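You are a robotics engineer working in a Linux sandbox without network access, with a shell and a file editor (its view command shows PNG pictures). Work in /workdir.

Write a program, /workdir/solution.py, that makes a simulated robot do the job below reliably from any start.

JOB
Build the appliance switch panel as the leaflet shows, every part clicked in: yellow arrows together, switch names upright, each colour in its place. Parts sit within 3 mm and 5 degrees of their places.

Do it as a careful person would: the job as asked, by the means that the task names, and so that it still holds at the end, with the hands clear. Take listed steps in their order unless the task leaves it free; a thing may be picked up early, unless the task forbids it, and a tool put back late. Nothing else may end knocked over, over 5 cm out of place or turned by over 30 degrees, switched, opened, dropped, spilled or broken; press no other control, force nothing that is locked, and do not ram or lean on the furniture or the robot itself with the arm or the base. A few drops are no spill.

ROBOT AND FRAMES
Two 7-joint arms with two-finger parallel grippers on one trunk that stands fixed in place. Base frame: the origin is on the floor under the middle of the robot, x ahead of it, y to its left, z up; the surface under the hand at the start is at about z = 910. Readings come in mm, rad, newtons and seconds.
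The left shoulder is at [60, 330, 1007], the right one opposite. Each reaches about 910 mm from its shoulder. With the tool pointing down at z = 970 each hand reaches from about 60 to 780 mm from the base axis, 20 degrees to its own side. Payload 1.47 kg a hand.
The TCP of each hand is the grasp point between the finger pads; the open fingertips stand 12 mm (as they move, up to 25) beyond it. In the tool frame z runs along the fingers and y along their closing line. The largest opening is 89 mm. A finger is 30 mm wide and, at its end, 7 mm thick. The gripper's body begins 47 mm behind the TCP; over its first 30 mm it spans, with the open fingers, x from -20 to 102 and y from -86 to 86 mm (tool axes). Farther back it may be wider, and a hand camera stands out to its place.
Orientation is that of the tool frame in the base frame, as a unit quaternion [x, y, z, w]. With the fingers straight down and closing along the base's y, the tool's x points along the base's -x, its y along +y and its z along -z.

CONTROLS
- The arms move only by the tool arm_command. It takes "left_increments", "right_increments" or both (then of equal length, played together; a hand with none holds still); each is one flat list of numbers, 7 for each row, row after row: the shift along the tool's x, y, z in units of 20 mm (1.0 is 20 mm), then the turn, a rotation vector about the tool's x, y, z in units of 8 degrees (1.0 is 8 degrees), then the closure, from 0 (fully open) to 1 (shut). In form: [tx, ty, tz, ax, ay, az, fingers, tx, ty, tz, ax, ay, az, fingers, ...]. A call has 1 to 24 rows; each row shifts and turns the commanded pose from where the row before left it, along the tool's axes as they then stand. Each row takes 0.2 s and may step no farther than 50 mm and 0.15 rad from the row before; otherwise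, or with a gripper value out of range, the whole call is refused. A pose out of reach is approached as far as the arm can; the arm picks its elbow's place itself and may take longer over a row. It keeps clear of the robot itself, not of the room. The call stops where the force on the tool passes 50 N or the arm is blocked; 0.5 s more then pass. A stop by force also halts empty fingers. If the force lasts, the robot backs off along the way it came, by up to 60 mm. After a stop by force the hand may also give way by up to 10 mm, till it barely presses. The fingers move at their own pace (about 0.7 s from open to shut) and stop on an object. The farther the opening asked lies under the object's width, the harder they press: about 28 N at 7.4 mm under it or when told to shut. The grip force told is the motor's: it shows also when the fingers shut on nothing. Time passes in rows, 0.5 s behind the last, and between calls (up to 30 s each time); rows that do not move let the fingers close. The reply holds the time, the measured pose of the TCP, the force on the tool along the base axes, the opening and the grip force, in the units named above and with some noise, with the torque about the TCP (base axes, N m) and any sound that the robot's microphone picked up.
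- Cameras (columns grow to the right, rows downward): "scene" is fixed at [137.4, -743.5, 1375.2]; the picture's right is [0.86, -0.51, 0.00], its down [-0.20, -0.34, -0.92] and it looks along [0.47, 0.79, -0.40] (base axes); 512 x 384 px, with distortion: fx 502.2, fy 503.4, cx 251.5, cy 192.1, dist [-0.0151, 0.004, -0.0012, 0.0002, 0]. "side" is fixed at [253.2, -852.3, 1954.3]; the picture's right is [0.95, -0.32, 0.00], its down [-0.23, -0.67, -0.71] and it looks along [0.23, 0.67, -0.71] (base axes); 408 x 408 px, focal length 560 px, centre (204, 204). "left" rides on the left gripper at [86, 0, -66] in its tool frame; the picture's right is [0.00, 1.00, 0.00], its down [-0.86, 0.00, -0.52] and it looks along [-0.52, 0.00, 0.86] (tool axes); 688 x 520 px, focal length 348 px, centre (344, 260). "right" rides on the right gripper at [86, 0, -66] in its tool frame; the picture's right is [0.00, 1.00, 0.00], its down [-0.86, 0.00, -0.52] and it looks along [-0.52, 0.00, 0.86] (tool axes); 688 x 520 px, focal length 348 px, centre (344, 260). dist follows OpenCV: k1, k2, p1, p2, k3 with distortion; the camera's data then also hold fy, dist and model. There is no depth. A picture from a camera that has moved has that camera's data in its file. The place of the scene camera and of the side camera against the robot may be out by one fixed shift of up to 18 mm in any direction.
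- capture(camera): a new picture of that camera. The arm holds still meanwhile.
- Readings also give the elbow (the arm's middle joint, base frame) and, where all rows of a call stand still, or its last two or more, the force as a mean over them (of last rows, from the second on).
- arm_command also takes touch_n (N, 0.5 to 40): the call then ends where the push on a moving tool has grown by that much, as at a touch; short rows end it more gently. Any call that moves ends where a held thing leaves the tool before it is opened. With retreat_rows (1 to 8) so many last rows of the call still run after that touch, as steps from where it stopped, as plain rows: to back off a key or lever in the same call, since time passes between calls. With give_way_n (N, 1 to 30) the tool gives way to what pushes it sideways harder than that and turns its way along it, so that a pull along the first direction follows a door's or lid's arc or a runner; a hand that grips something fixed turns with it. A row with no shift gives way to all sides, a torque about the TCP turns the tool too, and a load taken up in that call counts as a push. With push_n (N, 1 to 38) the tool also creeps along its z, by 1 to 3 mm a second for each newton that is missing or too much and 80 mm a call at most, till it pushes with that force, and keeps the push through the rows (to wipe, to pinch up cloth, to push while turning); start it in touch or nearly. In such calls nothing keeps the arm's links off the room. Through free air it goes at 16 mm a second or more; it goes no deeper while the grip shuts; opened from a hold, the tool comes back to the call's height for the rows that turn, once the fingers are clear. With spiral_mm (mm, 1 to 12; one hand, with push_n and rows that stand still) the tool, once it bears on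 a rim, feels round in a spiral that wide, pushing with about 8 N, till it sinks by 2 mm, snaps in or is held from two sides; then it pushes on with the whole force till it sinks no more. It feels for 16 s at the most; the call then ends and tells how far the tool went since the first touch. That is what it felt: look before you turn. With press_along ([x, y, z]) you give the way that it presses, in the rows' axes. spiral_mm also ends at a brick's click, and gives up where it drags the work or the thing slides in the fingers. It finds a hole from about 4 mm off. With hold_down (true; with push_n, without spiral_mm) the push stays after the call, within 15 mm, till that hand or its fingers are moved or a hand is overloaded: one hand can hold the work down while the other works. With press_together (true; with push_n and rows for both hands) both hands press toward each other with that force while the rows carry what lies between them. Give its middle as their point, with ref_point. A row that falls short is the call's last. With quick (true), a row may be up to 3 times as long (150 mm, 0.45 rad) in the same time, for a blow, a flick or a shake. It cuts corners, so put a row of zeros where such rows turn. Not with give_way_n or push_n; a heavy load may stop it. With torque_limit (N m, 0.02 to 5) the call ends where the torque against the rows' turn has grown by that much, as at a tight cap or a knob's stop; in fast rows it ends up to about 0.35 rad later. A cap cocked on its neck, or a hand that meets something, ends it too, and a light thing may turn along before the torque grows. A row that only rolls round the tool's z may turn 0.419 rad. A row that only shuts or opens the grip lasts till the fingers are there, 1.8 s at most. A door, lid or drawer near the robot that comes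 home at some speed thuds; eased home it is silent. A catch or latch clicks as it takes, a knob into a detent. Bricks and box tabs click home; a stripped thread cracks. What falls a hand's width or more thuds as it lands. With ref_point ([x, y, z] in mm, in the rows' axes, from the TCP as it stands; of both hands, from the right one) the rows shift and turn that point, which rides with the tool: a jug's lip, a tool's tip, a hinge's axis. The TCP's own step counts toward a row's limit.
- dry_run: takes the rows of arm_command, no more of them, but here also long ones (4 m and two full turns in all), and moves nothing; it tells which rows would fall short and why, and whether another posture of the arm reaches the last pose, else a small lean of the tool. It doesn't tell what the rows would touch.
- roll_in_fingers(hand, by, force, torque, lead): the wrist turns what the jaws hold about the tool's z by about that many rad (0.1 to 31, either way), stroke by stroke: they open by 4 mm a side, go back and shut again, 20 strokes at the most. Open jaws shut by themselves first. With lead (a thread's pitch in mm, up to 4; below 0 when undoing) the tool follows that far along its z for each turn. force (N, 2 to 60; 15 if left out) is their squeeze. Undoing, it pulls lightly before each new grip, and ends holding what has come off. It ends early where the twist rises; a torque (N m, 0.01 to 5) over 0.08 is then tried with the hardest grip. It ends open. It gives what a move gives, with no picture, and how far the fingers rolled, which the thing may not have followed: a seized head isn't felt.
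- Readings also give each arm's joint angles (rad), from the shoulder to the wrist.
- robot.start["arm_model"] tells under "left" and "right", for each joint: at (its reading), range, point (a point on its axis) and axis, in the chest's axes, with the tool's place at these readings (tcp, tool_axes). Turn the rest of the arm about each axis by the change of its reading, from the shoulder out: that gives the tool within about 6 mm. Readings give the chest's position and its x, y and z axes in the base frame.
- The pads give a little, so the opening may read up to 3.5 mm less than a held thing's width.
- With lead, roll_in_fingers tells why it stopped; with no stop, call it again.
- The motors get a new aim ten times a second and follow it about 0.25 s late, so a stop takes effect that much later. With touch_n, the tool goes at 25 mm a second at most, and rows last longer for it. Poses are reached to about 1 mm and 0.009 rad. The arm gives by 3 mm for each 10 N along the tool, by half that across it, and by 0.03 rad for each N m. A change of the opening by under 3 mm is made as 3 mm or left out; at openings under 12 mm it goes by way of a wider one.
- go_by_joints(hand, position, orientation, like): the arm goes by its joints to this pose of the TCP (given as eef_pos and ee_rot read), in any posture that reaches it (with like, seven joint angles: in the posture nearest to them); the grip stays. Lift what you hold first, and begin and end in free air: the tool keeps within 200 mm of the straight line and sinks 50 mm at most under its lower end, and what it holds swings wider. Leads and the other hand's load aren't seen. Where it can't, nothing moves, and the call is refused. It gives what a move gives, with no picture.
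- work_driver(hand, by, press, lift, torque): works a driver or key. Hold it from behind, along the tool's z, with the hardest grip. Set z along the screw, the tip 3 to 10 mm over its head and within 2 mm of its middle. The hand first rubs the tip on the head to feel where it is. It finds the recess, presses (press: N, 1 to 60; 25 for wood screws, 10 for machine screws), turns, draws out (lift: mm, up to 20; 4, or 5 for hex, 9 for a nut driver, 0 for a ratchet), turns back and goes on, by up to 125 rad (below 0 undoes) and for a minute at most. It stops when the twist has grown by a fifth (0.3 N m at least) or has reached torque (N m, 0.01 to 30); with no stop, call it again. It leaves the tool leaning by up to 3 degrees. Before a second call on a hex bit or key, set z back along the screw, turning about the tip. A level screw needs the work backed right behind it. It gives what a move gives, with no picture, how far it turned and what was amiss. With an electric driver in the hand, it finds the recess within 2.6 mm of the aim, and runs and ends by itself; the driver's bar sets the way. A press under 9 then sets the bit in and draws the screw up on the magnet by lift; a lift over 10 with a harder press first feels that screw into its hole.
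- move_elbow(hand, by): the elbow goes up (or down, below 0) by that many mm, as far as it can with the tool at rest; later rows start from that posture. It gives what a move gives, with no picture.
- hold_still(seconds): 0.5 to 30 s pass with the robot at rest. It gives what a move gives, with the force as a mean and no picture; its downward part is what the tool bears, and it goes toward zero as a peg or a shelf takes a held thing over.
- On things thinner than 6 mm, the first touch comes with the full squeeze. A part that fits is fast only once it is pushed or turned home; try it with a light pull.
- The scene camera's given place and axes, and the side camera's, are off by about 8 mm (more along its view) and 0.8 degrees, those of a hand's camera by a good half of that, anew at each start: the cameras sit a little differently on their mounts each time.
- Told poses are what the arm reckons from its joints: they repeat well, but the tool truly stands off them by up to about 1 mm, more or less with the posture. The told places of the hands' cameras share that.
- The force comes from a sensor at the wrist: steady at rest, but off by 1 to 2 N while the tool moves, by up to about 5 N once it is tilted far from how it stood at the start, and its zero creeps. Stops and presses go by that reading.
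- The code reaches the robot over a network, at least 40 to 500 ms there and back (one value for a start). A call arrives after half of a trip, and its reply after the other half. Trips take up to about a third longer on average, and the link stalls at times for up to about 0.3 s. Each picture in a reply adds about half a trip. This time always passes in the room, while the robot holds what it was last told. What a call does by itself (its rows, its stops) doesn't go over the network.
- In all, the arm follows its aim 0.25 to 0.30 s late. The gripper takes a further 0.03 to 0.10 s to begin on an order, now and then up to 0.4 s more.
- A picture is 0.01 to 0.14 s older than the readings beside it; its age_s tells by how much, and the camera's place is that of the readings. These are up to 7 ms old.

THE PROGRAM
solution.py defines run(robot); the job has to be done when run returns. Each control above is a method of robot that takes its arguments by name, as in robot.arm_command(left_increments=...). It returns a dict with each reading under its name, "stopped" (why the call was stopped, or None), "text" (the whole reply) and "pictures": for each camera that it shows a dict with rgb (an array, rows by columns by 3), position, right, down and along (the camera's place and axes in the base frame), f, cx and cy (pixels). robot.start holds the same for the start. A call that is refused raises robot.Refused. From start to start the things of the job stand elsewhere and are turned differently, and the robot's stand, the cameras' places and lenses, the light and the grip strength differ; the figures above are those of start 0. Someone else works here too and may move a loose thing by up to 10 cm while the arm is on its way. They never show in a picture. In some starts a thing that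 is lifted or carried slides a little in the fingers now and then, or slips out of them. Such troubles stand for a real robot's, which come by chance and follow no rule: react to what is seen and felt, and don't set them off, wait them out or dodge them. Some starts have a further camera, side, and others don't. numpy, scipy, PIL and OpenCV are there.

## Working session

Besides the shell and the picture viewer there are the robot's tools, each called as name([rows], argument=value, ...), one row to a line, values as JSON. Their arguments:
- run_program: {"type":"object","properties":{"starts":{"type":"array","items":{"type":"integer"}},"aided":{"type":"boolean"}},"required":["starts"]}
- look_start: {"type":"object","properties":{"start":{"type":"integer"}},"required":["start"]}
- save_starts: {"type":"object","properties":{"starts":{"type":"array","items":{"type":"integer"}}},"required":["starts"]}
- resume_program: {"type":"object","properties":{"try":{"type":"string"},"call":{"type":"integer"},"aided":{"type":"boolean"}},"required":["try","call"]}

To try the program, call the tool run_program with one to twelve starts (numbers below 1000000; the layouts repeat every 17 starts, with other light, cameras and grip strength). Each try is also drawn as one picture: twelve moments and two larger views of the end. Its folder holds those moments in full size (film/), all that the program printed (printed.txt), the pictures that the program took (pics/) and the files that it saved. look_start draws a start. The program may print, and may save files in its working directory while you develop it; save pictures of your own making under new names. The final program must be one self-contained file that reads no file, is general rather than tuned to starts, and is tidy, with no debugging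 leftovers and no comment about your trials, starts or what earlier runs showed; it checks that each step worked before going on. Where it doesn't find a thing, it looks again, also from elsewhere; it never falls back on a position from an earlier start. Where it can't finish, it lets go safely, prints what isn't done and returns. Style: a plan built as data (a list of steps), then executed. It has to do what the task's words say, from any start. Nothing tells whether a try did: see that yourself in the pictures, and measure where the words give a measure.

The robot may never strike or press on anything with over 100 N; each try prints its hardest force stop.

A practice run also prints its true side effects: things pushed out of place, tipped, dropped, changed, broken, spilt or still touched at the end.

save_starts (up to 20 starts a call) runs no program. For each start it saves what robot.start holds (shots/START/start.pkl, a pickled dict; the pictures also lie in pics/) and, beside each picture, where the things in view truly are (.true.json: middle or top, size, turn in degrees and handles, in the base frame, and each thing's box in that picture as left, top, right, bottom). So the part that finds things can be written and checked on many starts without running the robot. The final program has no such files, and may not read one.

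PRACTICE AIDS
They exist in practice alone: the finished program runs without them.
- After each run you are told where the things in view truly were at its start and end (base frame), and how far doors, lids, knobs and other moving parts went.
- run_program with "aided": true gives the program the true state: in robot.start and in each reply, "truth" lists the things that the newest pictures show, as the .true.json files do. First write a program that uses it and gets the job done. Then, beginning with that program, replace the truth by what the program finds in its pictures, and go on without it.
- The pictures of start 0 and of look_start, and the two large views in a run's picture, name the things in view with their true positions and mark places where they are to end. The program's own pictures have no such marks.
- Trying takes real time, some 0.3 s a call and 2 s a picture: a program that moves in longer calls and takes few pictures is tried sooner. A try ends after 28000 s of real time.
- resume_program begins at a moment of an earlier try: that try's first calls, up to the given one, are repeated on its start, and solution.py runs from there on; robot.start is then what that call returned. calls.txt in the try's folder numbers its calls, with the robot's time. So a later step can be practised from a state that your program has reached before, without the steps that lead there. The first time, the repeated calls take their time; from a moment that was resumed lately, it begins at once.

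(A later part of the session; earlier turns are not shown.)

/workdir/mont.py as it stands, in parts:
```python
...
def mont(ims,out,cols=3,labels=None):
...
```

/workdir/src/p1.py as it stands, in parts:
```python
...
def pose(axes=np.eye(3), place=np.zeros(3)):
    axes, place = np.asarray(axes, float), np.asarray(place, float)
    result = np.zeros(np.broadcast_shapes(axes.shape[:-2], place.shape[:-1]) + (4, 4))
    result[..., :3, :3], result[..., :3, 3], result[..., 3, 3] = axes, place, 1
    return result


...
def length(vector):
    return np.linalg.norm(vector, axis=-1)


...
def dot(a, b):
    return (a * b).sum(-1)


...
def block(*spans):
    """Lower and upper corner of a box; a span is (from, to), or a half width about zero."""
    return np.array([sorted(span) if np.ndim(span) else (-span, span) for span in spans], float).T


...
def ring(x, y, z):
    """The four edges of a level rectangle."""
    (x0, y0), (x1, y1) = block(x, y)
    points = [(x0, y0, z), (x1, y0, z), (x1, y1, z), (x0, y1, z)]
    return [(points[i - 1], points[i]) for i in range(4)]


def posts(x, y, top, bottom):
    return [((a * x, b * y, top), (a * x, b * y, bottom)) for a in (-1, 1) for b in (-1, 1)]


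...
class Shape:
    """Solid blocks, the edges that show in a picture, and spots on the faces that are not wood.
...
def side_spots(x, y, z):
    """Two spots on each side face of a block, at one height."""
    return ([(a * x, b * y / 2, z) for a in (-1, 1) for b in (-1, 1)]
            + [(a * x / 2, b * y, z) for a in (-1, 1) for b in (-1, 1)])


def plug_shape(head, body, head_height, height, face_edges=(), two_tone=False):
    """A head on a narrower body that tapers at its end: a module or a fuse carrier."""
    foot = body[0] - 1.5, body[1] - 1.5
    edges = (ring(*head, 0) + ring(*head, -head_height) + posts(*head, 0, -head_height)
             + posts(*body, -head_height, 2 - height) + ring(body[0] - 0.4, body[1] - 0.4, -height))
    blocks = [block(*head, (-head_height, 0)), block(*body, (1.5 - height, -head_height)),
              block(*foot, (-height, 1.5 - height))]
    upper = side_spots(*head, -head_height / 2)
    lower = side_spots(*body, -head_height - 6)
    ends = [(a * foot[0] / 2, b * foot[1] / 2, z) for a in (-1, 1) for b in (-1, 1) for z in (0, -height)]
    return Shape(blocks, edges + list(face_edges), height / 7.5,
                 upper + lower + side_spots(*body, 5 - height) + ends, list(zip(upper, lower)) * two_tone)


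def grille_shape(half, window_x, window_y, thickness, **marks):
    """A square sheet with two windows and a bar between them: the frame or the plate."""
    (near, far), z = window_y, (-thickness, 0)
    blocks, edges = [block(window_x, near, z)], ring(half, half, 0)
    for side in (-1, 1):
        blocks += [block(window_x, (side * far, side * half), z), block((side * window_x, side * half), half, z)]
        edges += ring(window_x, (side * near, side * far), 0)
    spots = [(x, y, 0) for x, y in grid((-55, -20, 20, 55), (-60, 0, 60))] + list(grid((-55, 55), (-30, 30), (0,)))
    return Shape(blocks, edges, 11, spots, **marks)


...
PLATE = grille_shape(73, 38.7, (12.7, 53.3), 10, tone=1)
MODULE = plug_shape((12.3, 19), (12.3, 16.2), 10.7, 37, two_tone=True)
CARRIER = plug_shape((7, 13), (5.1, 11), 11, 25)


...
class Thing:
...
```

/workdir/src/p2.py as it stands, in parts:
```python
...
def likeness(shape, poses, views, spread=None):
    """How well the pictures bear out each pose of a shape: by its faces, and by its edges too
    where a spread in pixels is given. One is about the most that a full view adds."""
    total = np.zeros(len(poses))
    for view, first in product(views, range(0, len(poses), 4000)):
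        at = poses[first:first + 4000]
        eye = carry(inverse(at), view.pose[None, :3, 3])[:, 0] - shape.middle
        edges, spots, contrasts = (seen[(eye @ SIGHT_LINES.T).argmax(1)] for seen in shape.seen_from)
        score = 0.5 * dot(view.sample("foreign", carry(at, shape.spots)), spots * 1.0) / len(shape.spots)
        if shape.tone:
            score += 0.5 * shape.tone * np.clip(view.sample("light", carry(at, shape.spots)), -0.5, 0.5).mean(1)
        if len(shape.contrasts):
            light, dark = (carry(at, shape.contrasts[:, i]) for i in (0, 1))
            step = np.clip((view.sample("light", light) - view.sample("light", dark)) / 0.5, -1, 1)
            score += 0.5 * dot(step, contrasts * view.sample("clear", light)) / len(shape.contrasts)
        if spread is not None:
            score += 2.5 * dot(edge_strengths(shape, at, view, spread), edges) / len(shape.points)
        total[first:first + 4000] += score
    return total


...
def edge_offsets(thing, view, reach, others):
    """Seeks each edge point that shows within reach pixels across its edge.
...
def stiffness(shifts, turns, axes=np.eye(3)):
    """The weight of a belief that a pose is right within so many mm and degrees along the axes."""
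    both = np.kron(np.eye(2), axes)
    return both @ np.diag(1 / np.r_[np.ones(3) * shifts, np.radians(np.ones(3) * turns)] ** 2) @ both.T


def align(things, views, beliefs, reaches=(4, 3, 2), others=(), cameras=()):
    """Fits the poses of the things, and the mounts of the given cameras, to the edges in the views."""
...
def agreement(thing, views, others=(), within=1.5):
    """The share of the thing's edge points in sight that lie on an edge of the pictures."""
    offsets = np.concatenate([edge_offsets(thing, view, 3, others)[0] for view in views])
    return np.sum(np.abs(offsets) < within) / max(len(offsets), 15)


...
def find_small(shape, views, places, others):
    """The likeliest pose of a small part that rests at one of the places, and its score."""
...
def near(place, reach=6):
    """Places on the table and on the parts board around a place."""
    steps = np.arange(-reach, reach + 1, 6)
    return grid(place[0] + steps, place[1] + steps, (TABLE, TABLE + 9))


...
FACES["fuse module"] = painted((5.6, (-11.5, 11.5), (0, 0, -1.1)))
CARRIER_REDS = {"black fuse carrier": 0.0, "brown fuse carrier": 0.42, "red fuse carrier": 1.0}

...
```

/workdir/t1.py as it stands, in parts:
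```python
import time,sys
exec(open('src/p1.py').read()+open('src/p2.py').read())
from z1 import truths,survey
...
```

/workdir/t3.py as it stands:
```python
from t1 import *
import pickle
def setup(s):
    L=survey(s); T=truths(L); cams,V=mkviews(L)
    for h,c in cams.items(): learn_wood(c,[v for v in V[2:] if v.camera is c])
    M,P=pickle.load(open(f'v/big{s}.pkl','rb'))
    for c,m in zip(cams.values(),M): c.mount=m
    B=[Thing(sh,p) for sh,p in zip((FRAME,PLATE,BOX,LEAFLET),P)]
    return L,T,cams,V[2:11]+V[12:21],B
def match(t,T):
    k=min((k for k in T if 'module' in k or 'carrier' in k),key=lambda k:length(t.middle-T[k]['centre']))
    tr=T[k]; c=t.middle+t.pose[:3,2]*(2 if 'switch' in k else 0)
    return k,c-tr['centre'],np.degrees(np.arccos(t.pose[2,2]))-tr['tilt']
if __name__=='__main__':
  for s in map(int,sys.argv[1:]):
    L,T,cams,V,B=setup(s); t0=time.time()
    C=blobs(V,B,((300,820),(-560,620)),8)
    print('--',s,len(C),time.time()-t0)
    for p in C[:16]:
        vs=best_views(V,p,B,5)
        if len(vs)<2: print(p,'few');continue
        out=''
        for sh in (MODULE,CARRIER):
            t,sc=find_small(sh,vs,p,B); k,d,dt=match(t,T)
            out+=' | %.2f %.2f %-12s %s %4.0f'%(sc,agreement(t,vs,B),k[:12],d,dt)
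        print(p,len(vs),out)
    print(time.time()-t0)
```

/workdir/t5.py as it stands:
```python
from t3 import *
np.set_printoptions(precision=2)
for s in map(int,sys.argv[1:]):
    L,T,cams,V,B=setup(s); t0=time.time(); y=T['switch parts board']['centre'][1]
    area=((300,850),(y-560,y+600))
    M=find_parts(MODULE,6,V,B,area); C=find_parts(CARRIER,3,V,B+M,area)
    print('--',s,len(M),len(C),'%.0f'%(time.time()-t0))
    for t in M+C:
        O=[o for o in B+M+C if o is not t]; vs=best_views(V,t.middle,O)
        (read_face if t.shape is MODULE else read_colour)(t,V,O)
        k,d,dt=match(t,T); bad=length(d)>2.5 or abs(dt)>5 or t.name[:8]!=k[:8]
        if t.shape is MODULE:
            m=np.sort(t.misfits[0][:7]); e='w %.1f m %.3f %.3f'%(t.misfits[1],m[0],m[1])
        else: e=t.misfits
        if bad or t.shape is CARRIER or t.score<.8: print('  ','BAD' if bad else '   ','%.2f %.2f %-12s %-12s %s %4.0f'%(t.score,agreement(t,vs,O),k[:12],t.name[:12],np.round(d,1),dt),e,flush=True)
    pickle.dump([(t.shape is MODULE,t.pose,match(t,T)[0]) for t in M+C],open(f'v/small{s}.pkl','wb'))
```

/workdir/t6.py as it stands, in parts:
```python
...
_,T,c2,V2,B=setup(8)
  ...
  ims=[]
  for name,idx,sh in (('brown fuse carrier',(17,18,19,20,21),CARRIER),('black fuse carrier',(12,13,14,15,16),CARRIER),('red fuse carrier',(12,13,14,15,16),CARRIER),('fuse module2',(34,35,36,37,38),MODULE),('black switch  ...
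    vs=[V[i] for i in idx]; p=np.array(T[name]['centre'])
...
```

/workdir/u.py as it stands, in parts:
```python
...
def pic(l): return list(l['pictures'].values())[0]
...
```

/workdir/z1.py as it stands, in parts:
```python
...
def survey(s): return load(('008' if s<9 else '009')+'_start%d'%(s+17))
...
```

View /workdir/v/a.png

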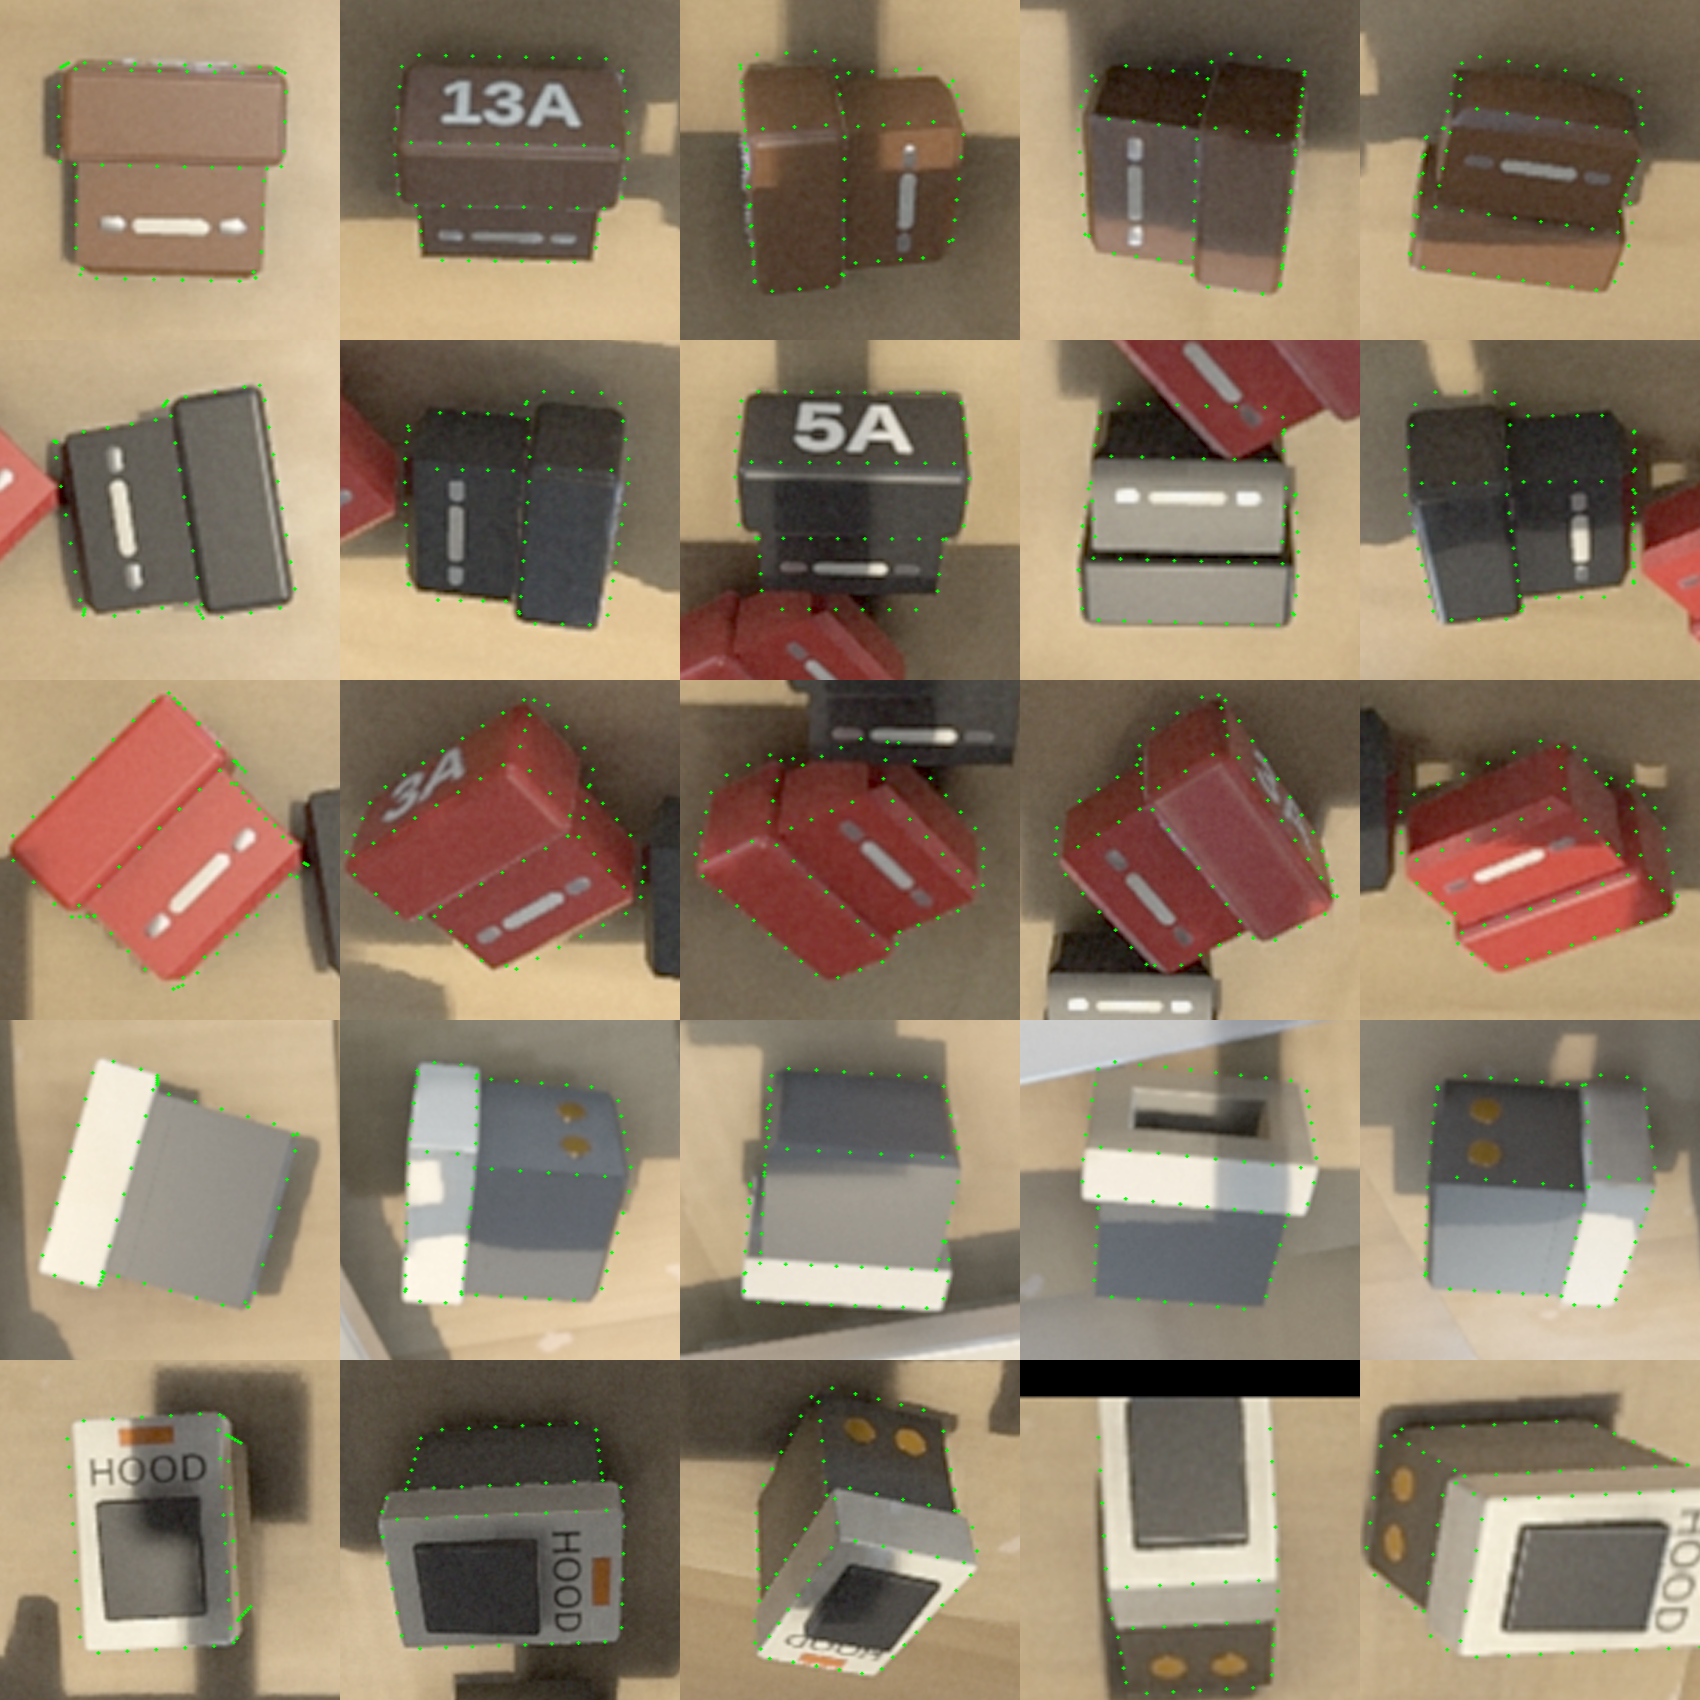

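```bash
cd /workdir; cat > t7.py <<'EOF'
from t6 import *
np.set_printoptions(precision=2)
def mk(p,car):
    hx,hy,top,hb,bx_,by,tap,fx,fy,H,bz,bw=p
    e=ring(hx,hy,top)+ring(hx,hy,-hb)+posts(hx,hy,top-.6,-hb+.6)+posts(bx_,by,-11,-tap)+ring(bx_,by,-tap)+ring(fx,fy,-H)
    if car: e+=[((s*(bx_+.3),-4,-bz+t*bw),(s*(bx_+.3),4,-bz+t*bw)) for s in(-1,1) for t in(-1,1)]
    return Shape([block(hx,hy,(-hb,top)),block(bx_,by,(-tap,-hb)),block(fx,fy,(-H,-tap))],e,3)
def cost(p,car,items):
    sh=mk(p,car); c=0;n=0
    for at,vs,O in items:
        t=Thing(sh,at); align([t],vs,[stiffness(3,8)],(3,2),O)
        o=np.concatenate([edge_offsets(t,v,3,O)[0] for v in vs]); o=np.where(np.isfinite(o),o,3); c+=np.sum(o**2/(o**2+.7)); n+=len(o)
    return c/n
for car,sets,p in ((1,(('brown fuse carrier',(17,18,19,20,21)),('black fuse carrier',(12,13,14,15,16)),('red fuse carrier',(12,13,14,15,16))),[6.7,12.7,-.3,10.7,5.1,11,22,3.9,9.8,25,18.3,.9]),
   (0,(('fuse module2',(34,35,36,37,38)),('black switch module',(5,6,7,0,3)),('fuse module0',(31,32,33)),('fuse module1',(31,32,33)),('blue switch module',(5,6,7,0,2))),[12.3,19,0,10.7,12.3,16.2,35,10.8,14.7,37,0,0])):
    items=[]
    for name,idx in sets:
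        vs=[V[i] for i in idx]; t,sc=find_small(CARRIER if car else MODULE,vs,near(np.array(T[name]['centre'])),B); items.append([t.pose,vs,[t]])
    items=[(a,b,B+[o[2][0] for o in items if o[0] is not a]) for a,b,c in items]
    p=np.array(p,float); best=cost(p,car,items); print(best)
    for d in (.5,.3,.3,.15,.15):
        for i in range(12 if car else 10):
            if i==2: continue
            for s in(-1,1):
                q=p.copy(); q[i]+=s*d; c=cost(q,car,items)
                if c<best: best,p=c,q; break
        print(best,p,flush=True)
    for (at,vs,O),(name,_) in zip(items,sets):
        t=Thing(mk(p,car),at); align([t],vs,[stiffness(3,8)],(3,2,2),O); print(match(t,T),agreement(t,vs,O),t.pose[2,:3])
EOF
python3 t7.py
```

```text
['l', 'l', 'l', 'l', 'l', 'l', 'l', 'l', 'l', 'l', 'l', 'l', 'l', 'l', 'l', 'l', 'l', 'l', 'l', 'l', 'l', 'l', 'r', 'r', 'r', 'r', 'r', 'r', 'r', 'r', 'r', 'r', 'r', 'r', 'r', 'r', 'r', 'r', 'r']
[array([ 1.1, -2.3,  9.8, -0. ,  0. , -0. ]), array([-2. , -1.2, -4.6, -0. ,  0. , -0. ])] [np.float64(0.9782135076252724), np.float64(0.8533872598584429), np.float64(0.8994360902255639)]
0.41679983907417617
0.39914289050402435 [ 6.2 12.7 -0.3 10.2  5.1 11.  21.5  3.4  9.8 25.  18.3  0.9]
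0.38770884437988495 [ 5.9 12.7 -0.3 10.5  5.1 11.  21.5  3.4  9.8 25.  18.3  0.9]
0.38770884437988495 [ 5.9 12.7 -0.3 10.5  5.1 11.  21.5  3.4  9.8 25.  18.3  0.9]
0.3831740009836671 [ 5.9  12.7  -0.3  10.65  5.1  11.   21.5   3.4   9.8  25.   18.45  0.9 ]
0.3800659335172402 [ 5.9  12.7  -0.3  10.65  4.95 11.   21.5   3.4   9.8  25.   18.45  0.9 ]
('brown fuse carrier', array([-0.64,  0.26, -0.28]), np.float64(1.3389030529460086)) 0.8461538461538461 [-0.99 -0.01  0.13]
('black fuse carrier', array([ 0.06,  0.84, -0.49]), np.float64(0.5928486733228482)) 0.8360655737704918 [-0.99 -0.    0.15]
('red fuse carrier', array([-0.52, -0.48, -0.27]), np.float64(0.05730499230683961)) 0.848780487804878 [-1.   -0.01 -0.  ]
0.31818901975360275
0.3064012427817905 [12.3 19.   0.  10.7 12.3 16.2 35.5 10.8 14.7 37.   0.   0. ]
0.28711188091790035 [12.3 19.   0.  10.7 12.  15.9 35.5 10.5 14.4 37.   0.   0. ]
0.2856500525235672 [12.3 19.   0.  10.7 12.  15.9 35.5 10.2 14.4 37.   0.   0. ]
0.2802289035821079 [12.15 19.    0.   10.85 12.15 16.05 35.5  10.2  14.4  37.    0.    0.  ]
0.2792830271608489 [12.15 19.    0.   10.85 12.   16.05 35.5  10.35 14.4  37.    0.    0.  ]
('fuse module2', array([0.62, 0.07, 0.72]), np.float64(-0.17599011569178913)) 0.9169675090252708 [-1.   -0.01  0.  ]
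('black switch module', array([-0.04,  0.79,  0.51]), np.float64(0.6118283915585425)) 0.9161425576519916 [-0.   -0.01  1.  ]
('fuse module0', array([-0.1 ,  0.28,  0.52]), np.float64(0.8270903091477008)) 0.909967845659164 [ 0.01 -0.01  1.  ]
('fuse module1', array([ 0.04, -0.15,  0.32]), np.float64(0.25526155273328754)) 0.9549295774647887 [-0.97 -0.16  0.19]
('blue switch module', array([-0.43,  0.86,  0.97]), np.float64(0.21514368061667982)) 0.9170305676855895 [ 0. -0.  1.]
```

```bash
cd /workdir; python3 - <<'EOF'
s=open('src/p1.py').read()
i=s.index('def plug_shape'); j=s.index('def grille_shape')
s=s[:i]+'''def plug_shape(head, body, foot, depths, marks=(), contrasts=()):
    """A head on a narrower body that tapers to a foot: a module or a fuse carrier."""
    neck, taper, end = np.negative(depths)
    edges = (ring(*head, 0) + ring(*head, neck) + posts(*head, 0, neck) + posts(*body, neck, taper)
             + ring(*body, taper) + ring(*foot, end) + list(marks))
    blocks = [block(*head, (neck, 0)), block(*body, (taper, neck)), block(*foot, (end, taper))]
    spots = side_spots(*head, neck / 2) + side_spots(*body, neck - 3) + side_spots(*body, taper + 2)
    spots += [(a * foot[0] / 2, b * foot[1] / 2, z) for a in (-1, 1) for b in (-1, 1) for z in (0, end)]
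    return Shape(blocks, edges, depths[-1] / 7, spots, contrasts)


'''+s[j:]
s=s.replace('''MODULE = plug_shape((12.3, 19), (12.3, 16.2), 10.7, 37, two_tone=True)
CARRIER = plug_shape((7, 13), (5.1, 11), 11, 25)
''','''MODULE = plug_shape((12.2, 19), (12.1, 16.1), (10.4, 14.4), (10.8, 35.4, 37),
                    contrasts=list(zip(side_spots(12.2, 19, -5), side_spots(12.1, 16.1, -17))))
CARRIER = plug_shape((6.2, 12.7), (5, 11), (3.5, 9.8), (10.5, 21.4, 24.8),
                     marks=[((x, -6, z), (x, 6, z)) for x in (-5.3, 5.3) for z in (-17.4, -19.2)],
                     contrasts=[((x, y, -18.3), (x, y, -14)) for x in (-5.3, 5.3) for y in (-3, 0, 3)])
''')
open('src/p1.py','w').write(s)
s=open('src/p2.py').read()
s=s.replace('''{"black fuse carrier": 0.0, "brown fuse carrier": 0.42, "red fuse carrier": 1.0}''','''{"black fuse carrier": 0.16, "brown fuse carrier": 0.39, "red fuse carrier": 0.74}''')
open('src/p2.py','w').write(s)
s=open('t5.py').read()
s=s.replace("or t.name[:8]!=k[:8]","or (t.name and t.name[:8]!=k[:8])").replace("if bad or t.shape is CARRIER or t.score<.8","if bad or t.score<.75").replace("abs(dt)>5","abs(dt)>8")
open('t5.py','w').write(s)
EOF
export OMP_NUM_THREADS=1 OPENBLAS_NUM_THREADS=1; (python3 t5.py 0 1 2 3 4 5 6 7 8 9 > /tmp/a.txt 2>&1 &) ; python3 t6.py | sed 's/np.float64//g'; python3 t5.py 10 11 12 13 14 15 16 > /tmp/b.txt 2>&1; sleep 25; cat /tmp/a.txt /tmp/b.txt
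```

```text
['l', 'l', 'l', 'l', 'l', 'l', 'l', 'l', 'l', 'l', 'l', 'l', 'l', 'l', 'l', 'l', 'l', 'l', 'l', 'l', 'l', 'l', 'r', 'r', 'r', 'r', 'r', 'r', 'r', 'r', 'r', 'r', 'r', 'r', 'r', 'r', 'r', 'r', 'r']
[array([ 1.1, -2.3,  9.8, -0. ,  0. , -0. ]), array([-2. , -1.2, -4.6, -0. ,  0. , -0. ])] [(0.9782135076252724), (0.8533872598584429), (0.8994360902255639)]
brown fuse carrier 1.07 ('brown fuse carrier', array([-0.6,  0.2, -0.4]), (1.6167189109334998)) 0.8685714285714285
    1.08 (array([-0.8,  0.1,  0.2]), (1.4989667408964493)) 0.85
    1.04 (array([-0.5,  0.4, -0.3]), (1.6424227121338077)) 0.9029850746268657
    1.04 (array([-0.9,  0.1,  0.1]), (0.2007169514844236)) 0.9066666666666666
    1.14 (array([-0.5, -0.2, -1.1]), (0.8409261277722067)) 0.8571428571428571
    1.04 (array([-0.6,  0.2, -0.1]), (-0.2829904564608938)) 0.8592592592592593
black fuse carrier 1.04 ('black fuse carrier', array([ 0.1,  0.4, -0.4]), (0.09676587438977435)) 0.835820895522388
    1.02 (array([ 0.3,  0.2, -1.6]), (-3.5130073776440156)) 0.8467741935483871
    1.08 (array([ 0. ,  0.9, -0.4]), (-0.39746762809103586)) 0.8345323741007195
    1.08 (array([ 0.1,  0.4, -0.3]), (-0.33129622671999925)) 0.8518518518518519
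    1.02 (array([ 0.5,  0.3, -0.6]), (-1.5778358270879522)) 0.8456375838926175
    1.01 (array([ 0. ,  0.8, -0.5]), (-0.46195302428971274)) 0.8450704225352113
red fuse carrier 1.11 ('red fuse carrier', array([-0.6, -0.5, -0.2]), (0.12519166422791272)) 0.84
    1.16 (array([-0.4, -0.6, -0.5]), (-1.080656111648608)) 0.8758169934640523
    1.13 (array([-0.8, -0.3,  0.1]), (0.6562022001895969)) 0.777027027027027
    1.12 (array([-0.8, -0.6, -0.1]), (0.027773846133669622)) 0.8666666666666667
    1.20 (array([-0.3, -0.5, -0.3]), (-4.034939276462026)) 0.7814569536423841
    1.13 (array([-0.7, -0.3, -0. ]), (-0.40223750559259486)) 0.8456375838926175
fuse module2 1.11 ('fuse module2', array([0.6, 0. , 0.7]), (-0.19804920411905869)) 0.9400630914826499
    1.10 (array([ 1.5,  0.1, -0.1]), (-2.0662839362964434)) 0.743421052631579
    1.07 (array([ 0.7, -0.1,  0.6]), (0.48015360286068187)) 0.9523809523809523
    1.28 (array([0.5, 0. , 0.8]), (-0.4229577187138318)) 0.8732394366197183
    0.88 (array([ 0.4, -0. ,  0.8]), (0.21560405798646798)) 0.9906542056074766
    1.30 (array([0.9, 0.1, 0.7]), (-0.15111542299629832)) 0.9057971014492754
black switch module 0.76 ('black switch module', array([-0.1,  0.8,  0.5]), (0.4187578016403656)) 0.9057971014492754
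    0.75 (array([-0.2,  0.3,  1. ]), (0.2788049909322653)) 0.975609756097561
    0.76 (array([-0.4,  0.7,  0.3]), (0.35310683469247023)) 0.9418604651162791
    0.92 (array([0.2, 0.9, 0.4]), (0.3330815757323271)) 0.9568345323741008
    0.75 (array([  2.2,   3.5, -14.6]), (168.06203028391795)) 0.6711409395973155
    0.90 (array([-0.4,  1.1,  0.9]), (0.34188351478727863)) 0.9661016949152542
-- 0 6 3 13
   BAD 1.15 0.86 blue switch  blue switch  [1.3 0.3 2.2]    0 w 0.8 m 0.117 0.195
   BAD 1.04 0.94 fuse module0 fuse module  [1.7 0.1 1.9]    0 w 2.2 m 0.035 0.078
-- 1 6 3 10
   BAD 0.98 0.66 brown fuse c brown fuse c [ 1.3 -1.6  4.1]  168 [0.32 0.41 0.45]
-- 2 6 3 9
   BAD 1.10 0.92 fuse module2              [ 1.3  1.8 -1.4]   -1 w 0.0 m 0.000 0.000
-- 3 6 3 12
-- 4 6 3 12
-- 5 6 3 8
-- 6 6 3 10
-- 7 6 3 12
-- 8 6 3 10
       0.75 0.94 black switch black switch [0.  1.  1.1]    0 w 7.7 m 0.059 0.095
       0.70 0.95 blue switch  blue switch  [-0.   1.   0.3]    1 w 5.1 m 0.080 0.179
-- 9 6 3 10
-- 10 6 3 12
-- 11 6 3 13
-- 12 6 3 11
-- 13 6 3 11
   BAD 1.14 0.85 red fuse car red fuse car [-0.1  1.6 -0.8]   -8 [0.72 0.82 1.1 ]
   BAD 0.85 0.82 brown fuse c brown fuse c [0.2 0.8 0.4]   12 [0.27 0.42 0.47]
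-- 14 6 3 8
   BAD 0.74 0.66 blue switch               [-0.9  2.7 -5.4]  165 w 0.0 m 0.000 0.000
-- 15 6 3 10
   BAD 1.00 0.90 black switch fuse module  [-0.7  0.6 -0.7]   -0 w 0.5 m 0.107 0.108
-- 16 6 3 10
```

```bash
cd /workdir; python3 - <<'EOF'
s=open('src/p1.py').read()
s=s.replace('''MODULE = plug_shape((12.2, 19), (12.1, 16.1), (10.4, 14.4), (10.8, 35.4, 37),
                    contrasts=list(zip(side_spots(12.2, 19, -5), side_spots(12.1, 16.1, -17))))
''','''MODULE = plug_shape((12.2, 19), (12.1, 16.1), (10.4, 14.4), (10.8, 35.4, 37), contrasts=[
    *zip(side_spots(12.2, 19, -5), side_spots(12.1, 16.1, -17)),
    *zip(side_spots(10.2, 16.6, 0)[::2], side_spots(12.1, 16.1, -24)[::2]),
    *zip(side_spots(10.2, 16.6, 0)[1:4:2], side_spots(2, 4, 0)[1:4:2])])
''')
open('src/p1.py','w').write(s)
s=open('src/p2.py').read()
s=s.replace("score += 0.5 * dot(step, contrasts","score += 0.7 * dot(step, contrasts")
open('src/p2.py','w').write(s)
s=open('t5.py').read()
s=s.replace("t.score<.75","t.score<.85").replace("length(d)>2.5","length(d)>3")
open('t5.py','w').write(s)
EOF
export OMP_NUM_THREADS=1 OPENBLAS_NUM_THREADS=1; (python3 t5.py 0 1 2 3 4 5 6 7 8 9 > /tmp/a.txt 2>&1 &) ; python3 t6.py | sed 's/np.float64//g' | tail -12; python3 t5.py 10 11 12 13 14 15 16 > /tmp/b.txt 2>&1; sleep 25; cat /tmp/a.txt /tmp/b.txt
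```

```text
fuse module2 1.12 ('fuse module2', array([0.6, 0. , 0.7]), (-0.19678498337900407)) 0.943217665615142
    1.07 (array([ 0.6,  1.5, -1.1]), (-6.9642383618634085)) 0.8359375
    1.12 (array([ 0.7, -0.1,  0.6]), (0.489117342554394)) 0.9603174603174603
    1.22 (array([0.5, 0. , 0.8]), (-0.39758766912045473)) 0.8802816901408451
    0.89 (array([ 0.4, -0. ,  0.7]), (0.36236544414532545)) 0.9813084112149533
    1.32 (array([0.9, 0. , 0.7]), (-0.0384255554850057)) 0.9130434782608695
black switch module 0.87 ('black switch module', array([-0.1,  0.8,  0.5]), (0.492246196703747)) 0.9130434782608695
    0.84 (array([-0.2,  0.3,  1. ]), (0.3920793314530475)) 0.959349593495935
    0.88 (array([-0.4,  0.7,  0.4]), (0.35923434970774226)) 0.9418604651162791
    1.03 (array([-0.1,  0.9, -0.3]), (2.19291465996141)) 0.8776978417266187
    0.76 (array([ -2. ,   1.7, -12.3]), (171.67490503413666)) 0.5
    1.04 (array([-0.4,  1.1,  1. ]), (0.41928491668431844)) 0.9745762711864406
-- 0 6 3 15
-- 1 6 3 12
   BAD 0.90 0.72 brown fuse c brown fuse c [ 2.4 -1.8  3.5]  172 [0.3  0.39 0.44]
-- 2 6 3 10
-- 3 6 3 10
-- 4 6 3 11
   BAD 0.99 0.85 black fuse c black fuse c [-0.6 -0.2 -2.1]   -8 [0.13 0.23 0.26]
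-- 5 6 3 9
-- 6 6 3 18
-- 7 6 3 15
   BAD 1.19 0.89 red switch m fuse module  [-1.4  0.   1.7]    2 w 0.3 m 0.184 0.184
-- 8 6 3 11
       0.83 0.95 blue switch  blue switch  [-0.   1.   0.4]    1 w 5.1 m 0.079 0.178
-- 9 6 3 11
-- 10 6 3 13
-- 11 6 3 13
-- 12 6 3 10
   BAD 1.08 0.83 brown fuse c brown fuse c [-1.4  1.5 -1.6]   12 [0.27 0.36 0.44]
-- 13 6 3 11
   BAD 1.27 0.83 red fuse car red fuse car [ 4.2 -1.8  9.7]  -11 [0.75 0.84 1.15]
-- 14 6 3 14
       0.84 0.94 blue switch  blue switch  [0.2 0.1 0.1]    0 w 7.1 m 0.070 0.171
-- 15 6 3 14
   BAD 0.98 0.90 black switch fuse module  [-0.8  0.6 -0.6]   -0 w 0.5 m 0.107 0.108
-- 16 6 3 11
```

```bash
cd /workdir; python3 -c "
from z1 import *
ims=[]
for s in (12,5,11):
    L=survey(s); ims+=[pic(L[i])['rgb'] for i in (0,1,15)]
mont(ims,'v/a.png',3)
"
```

```text
(no output)
```

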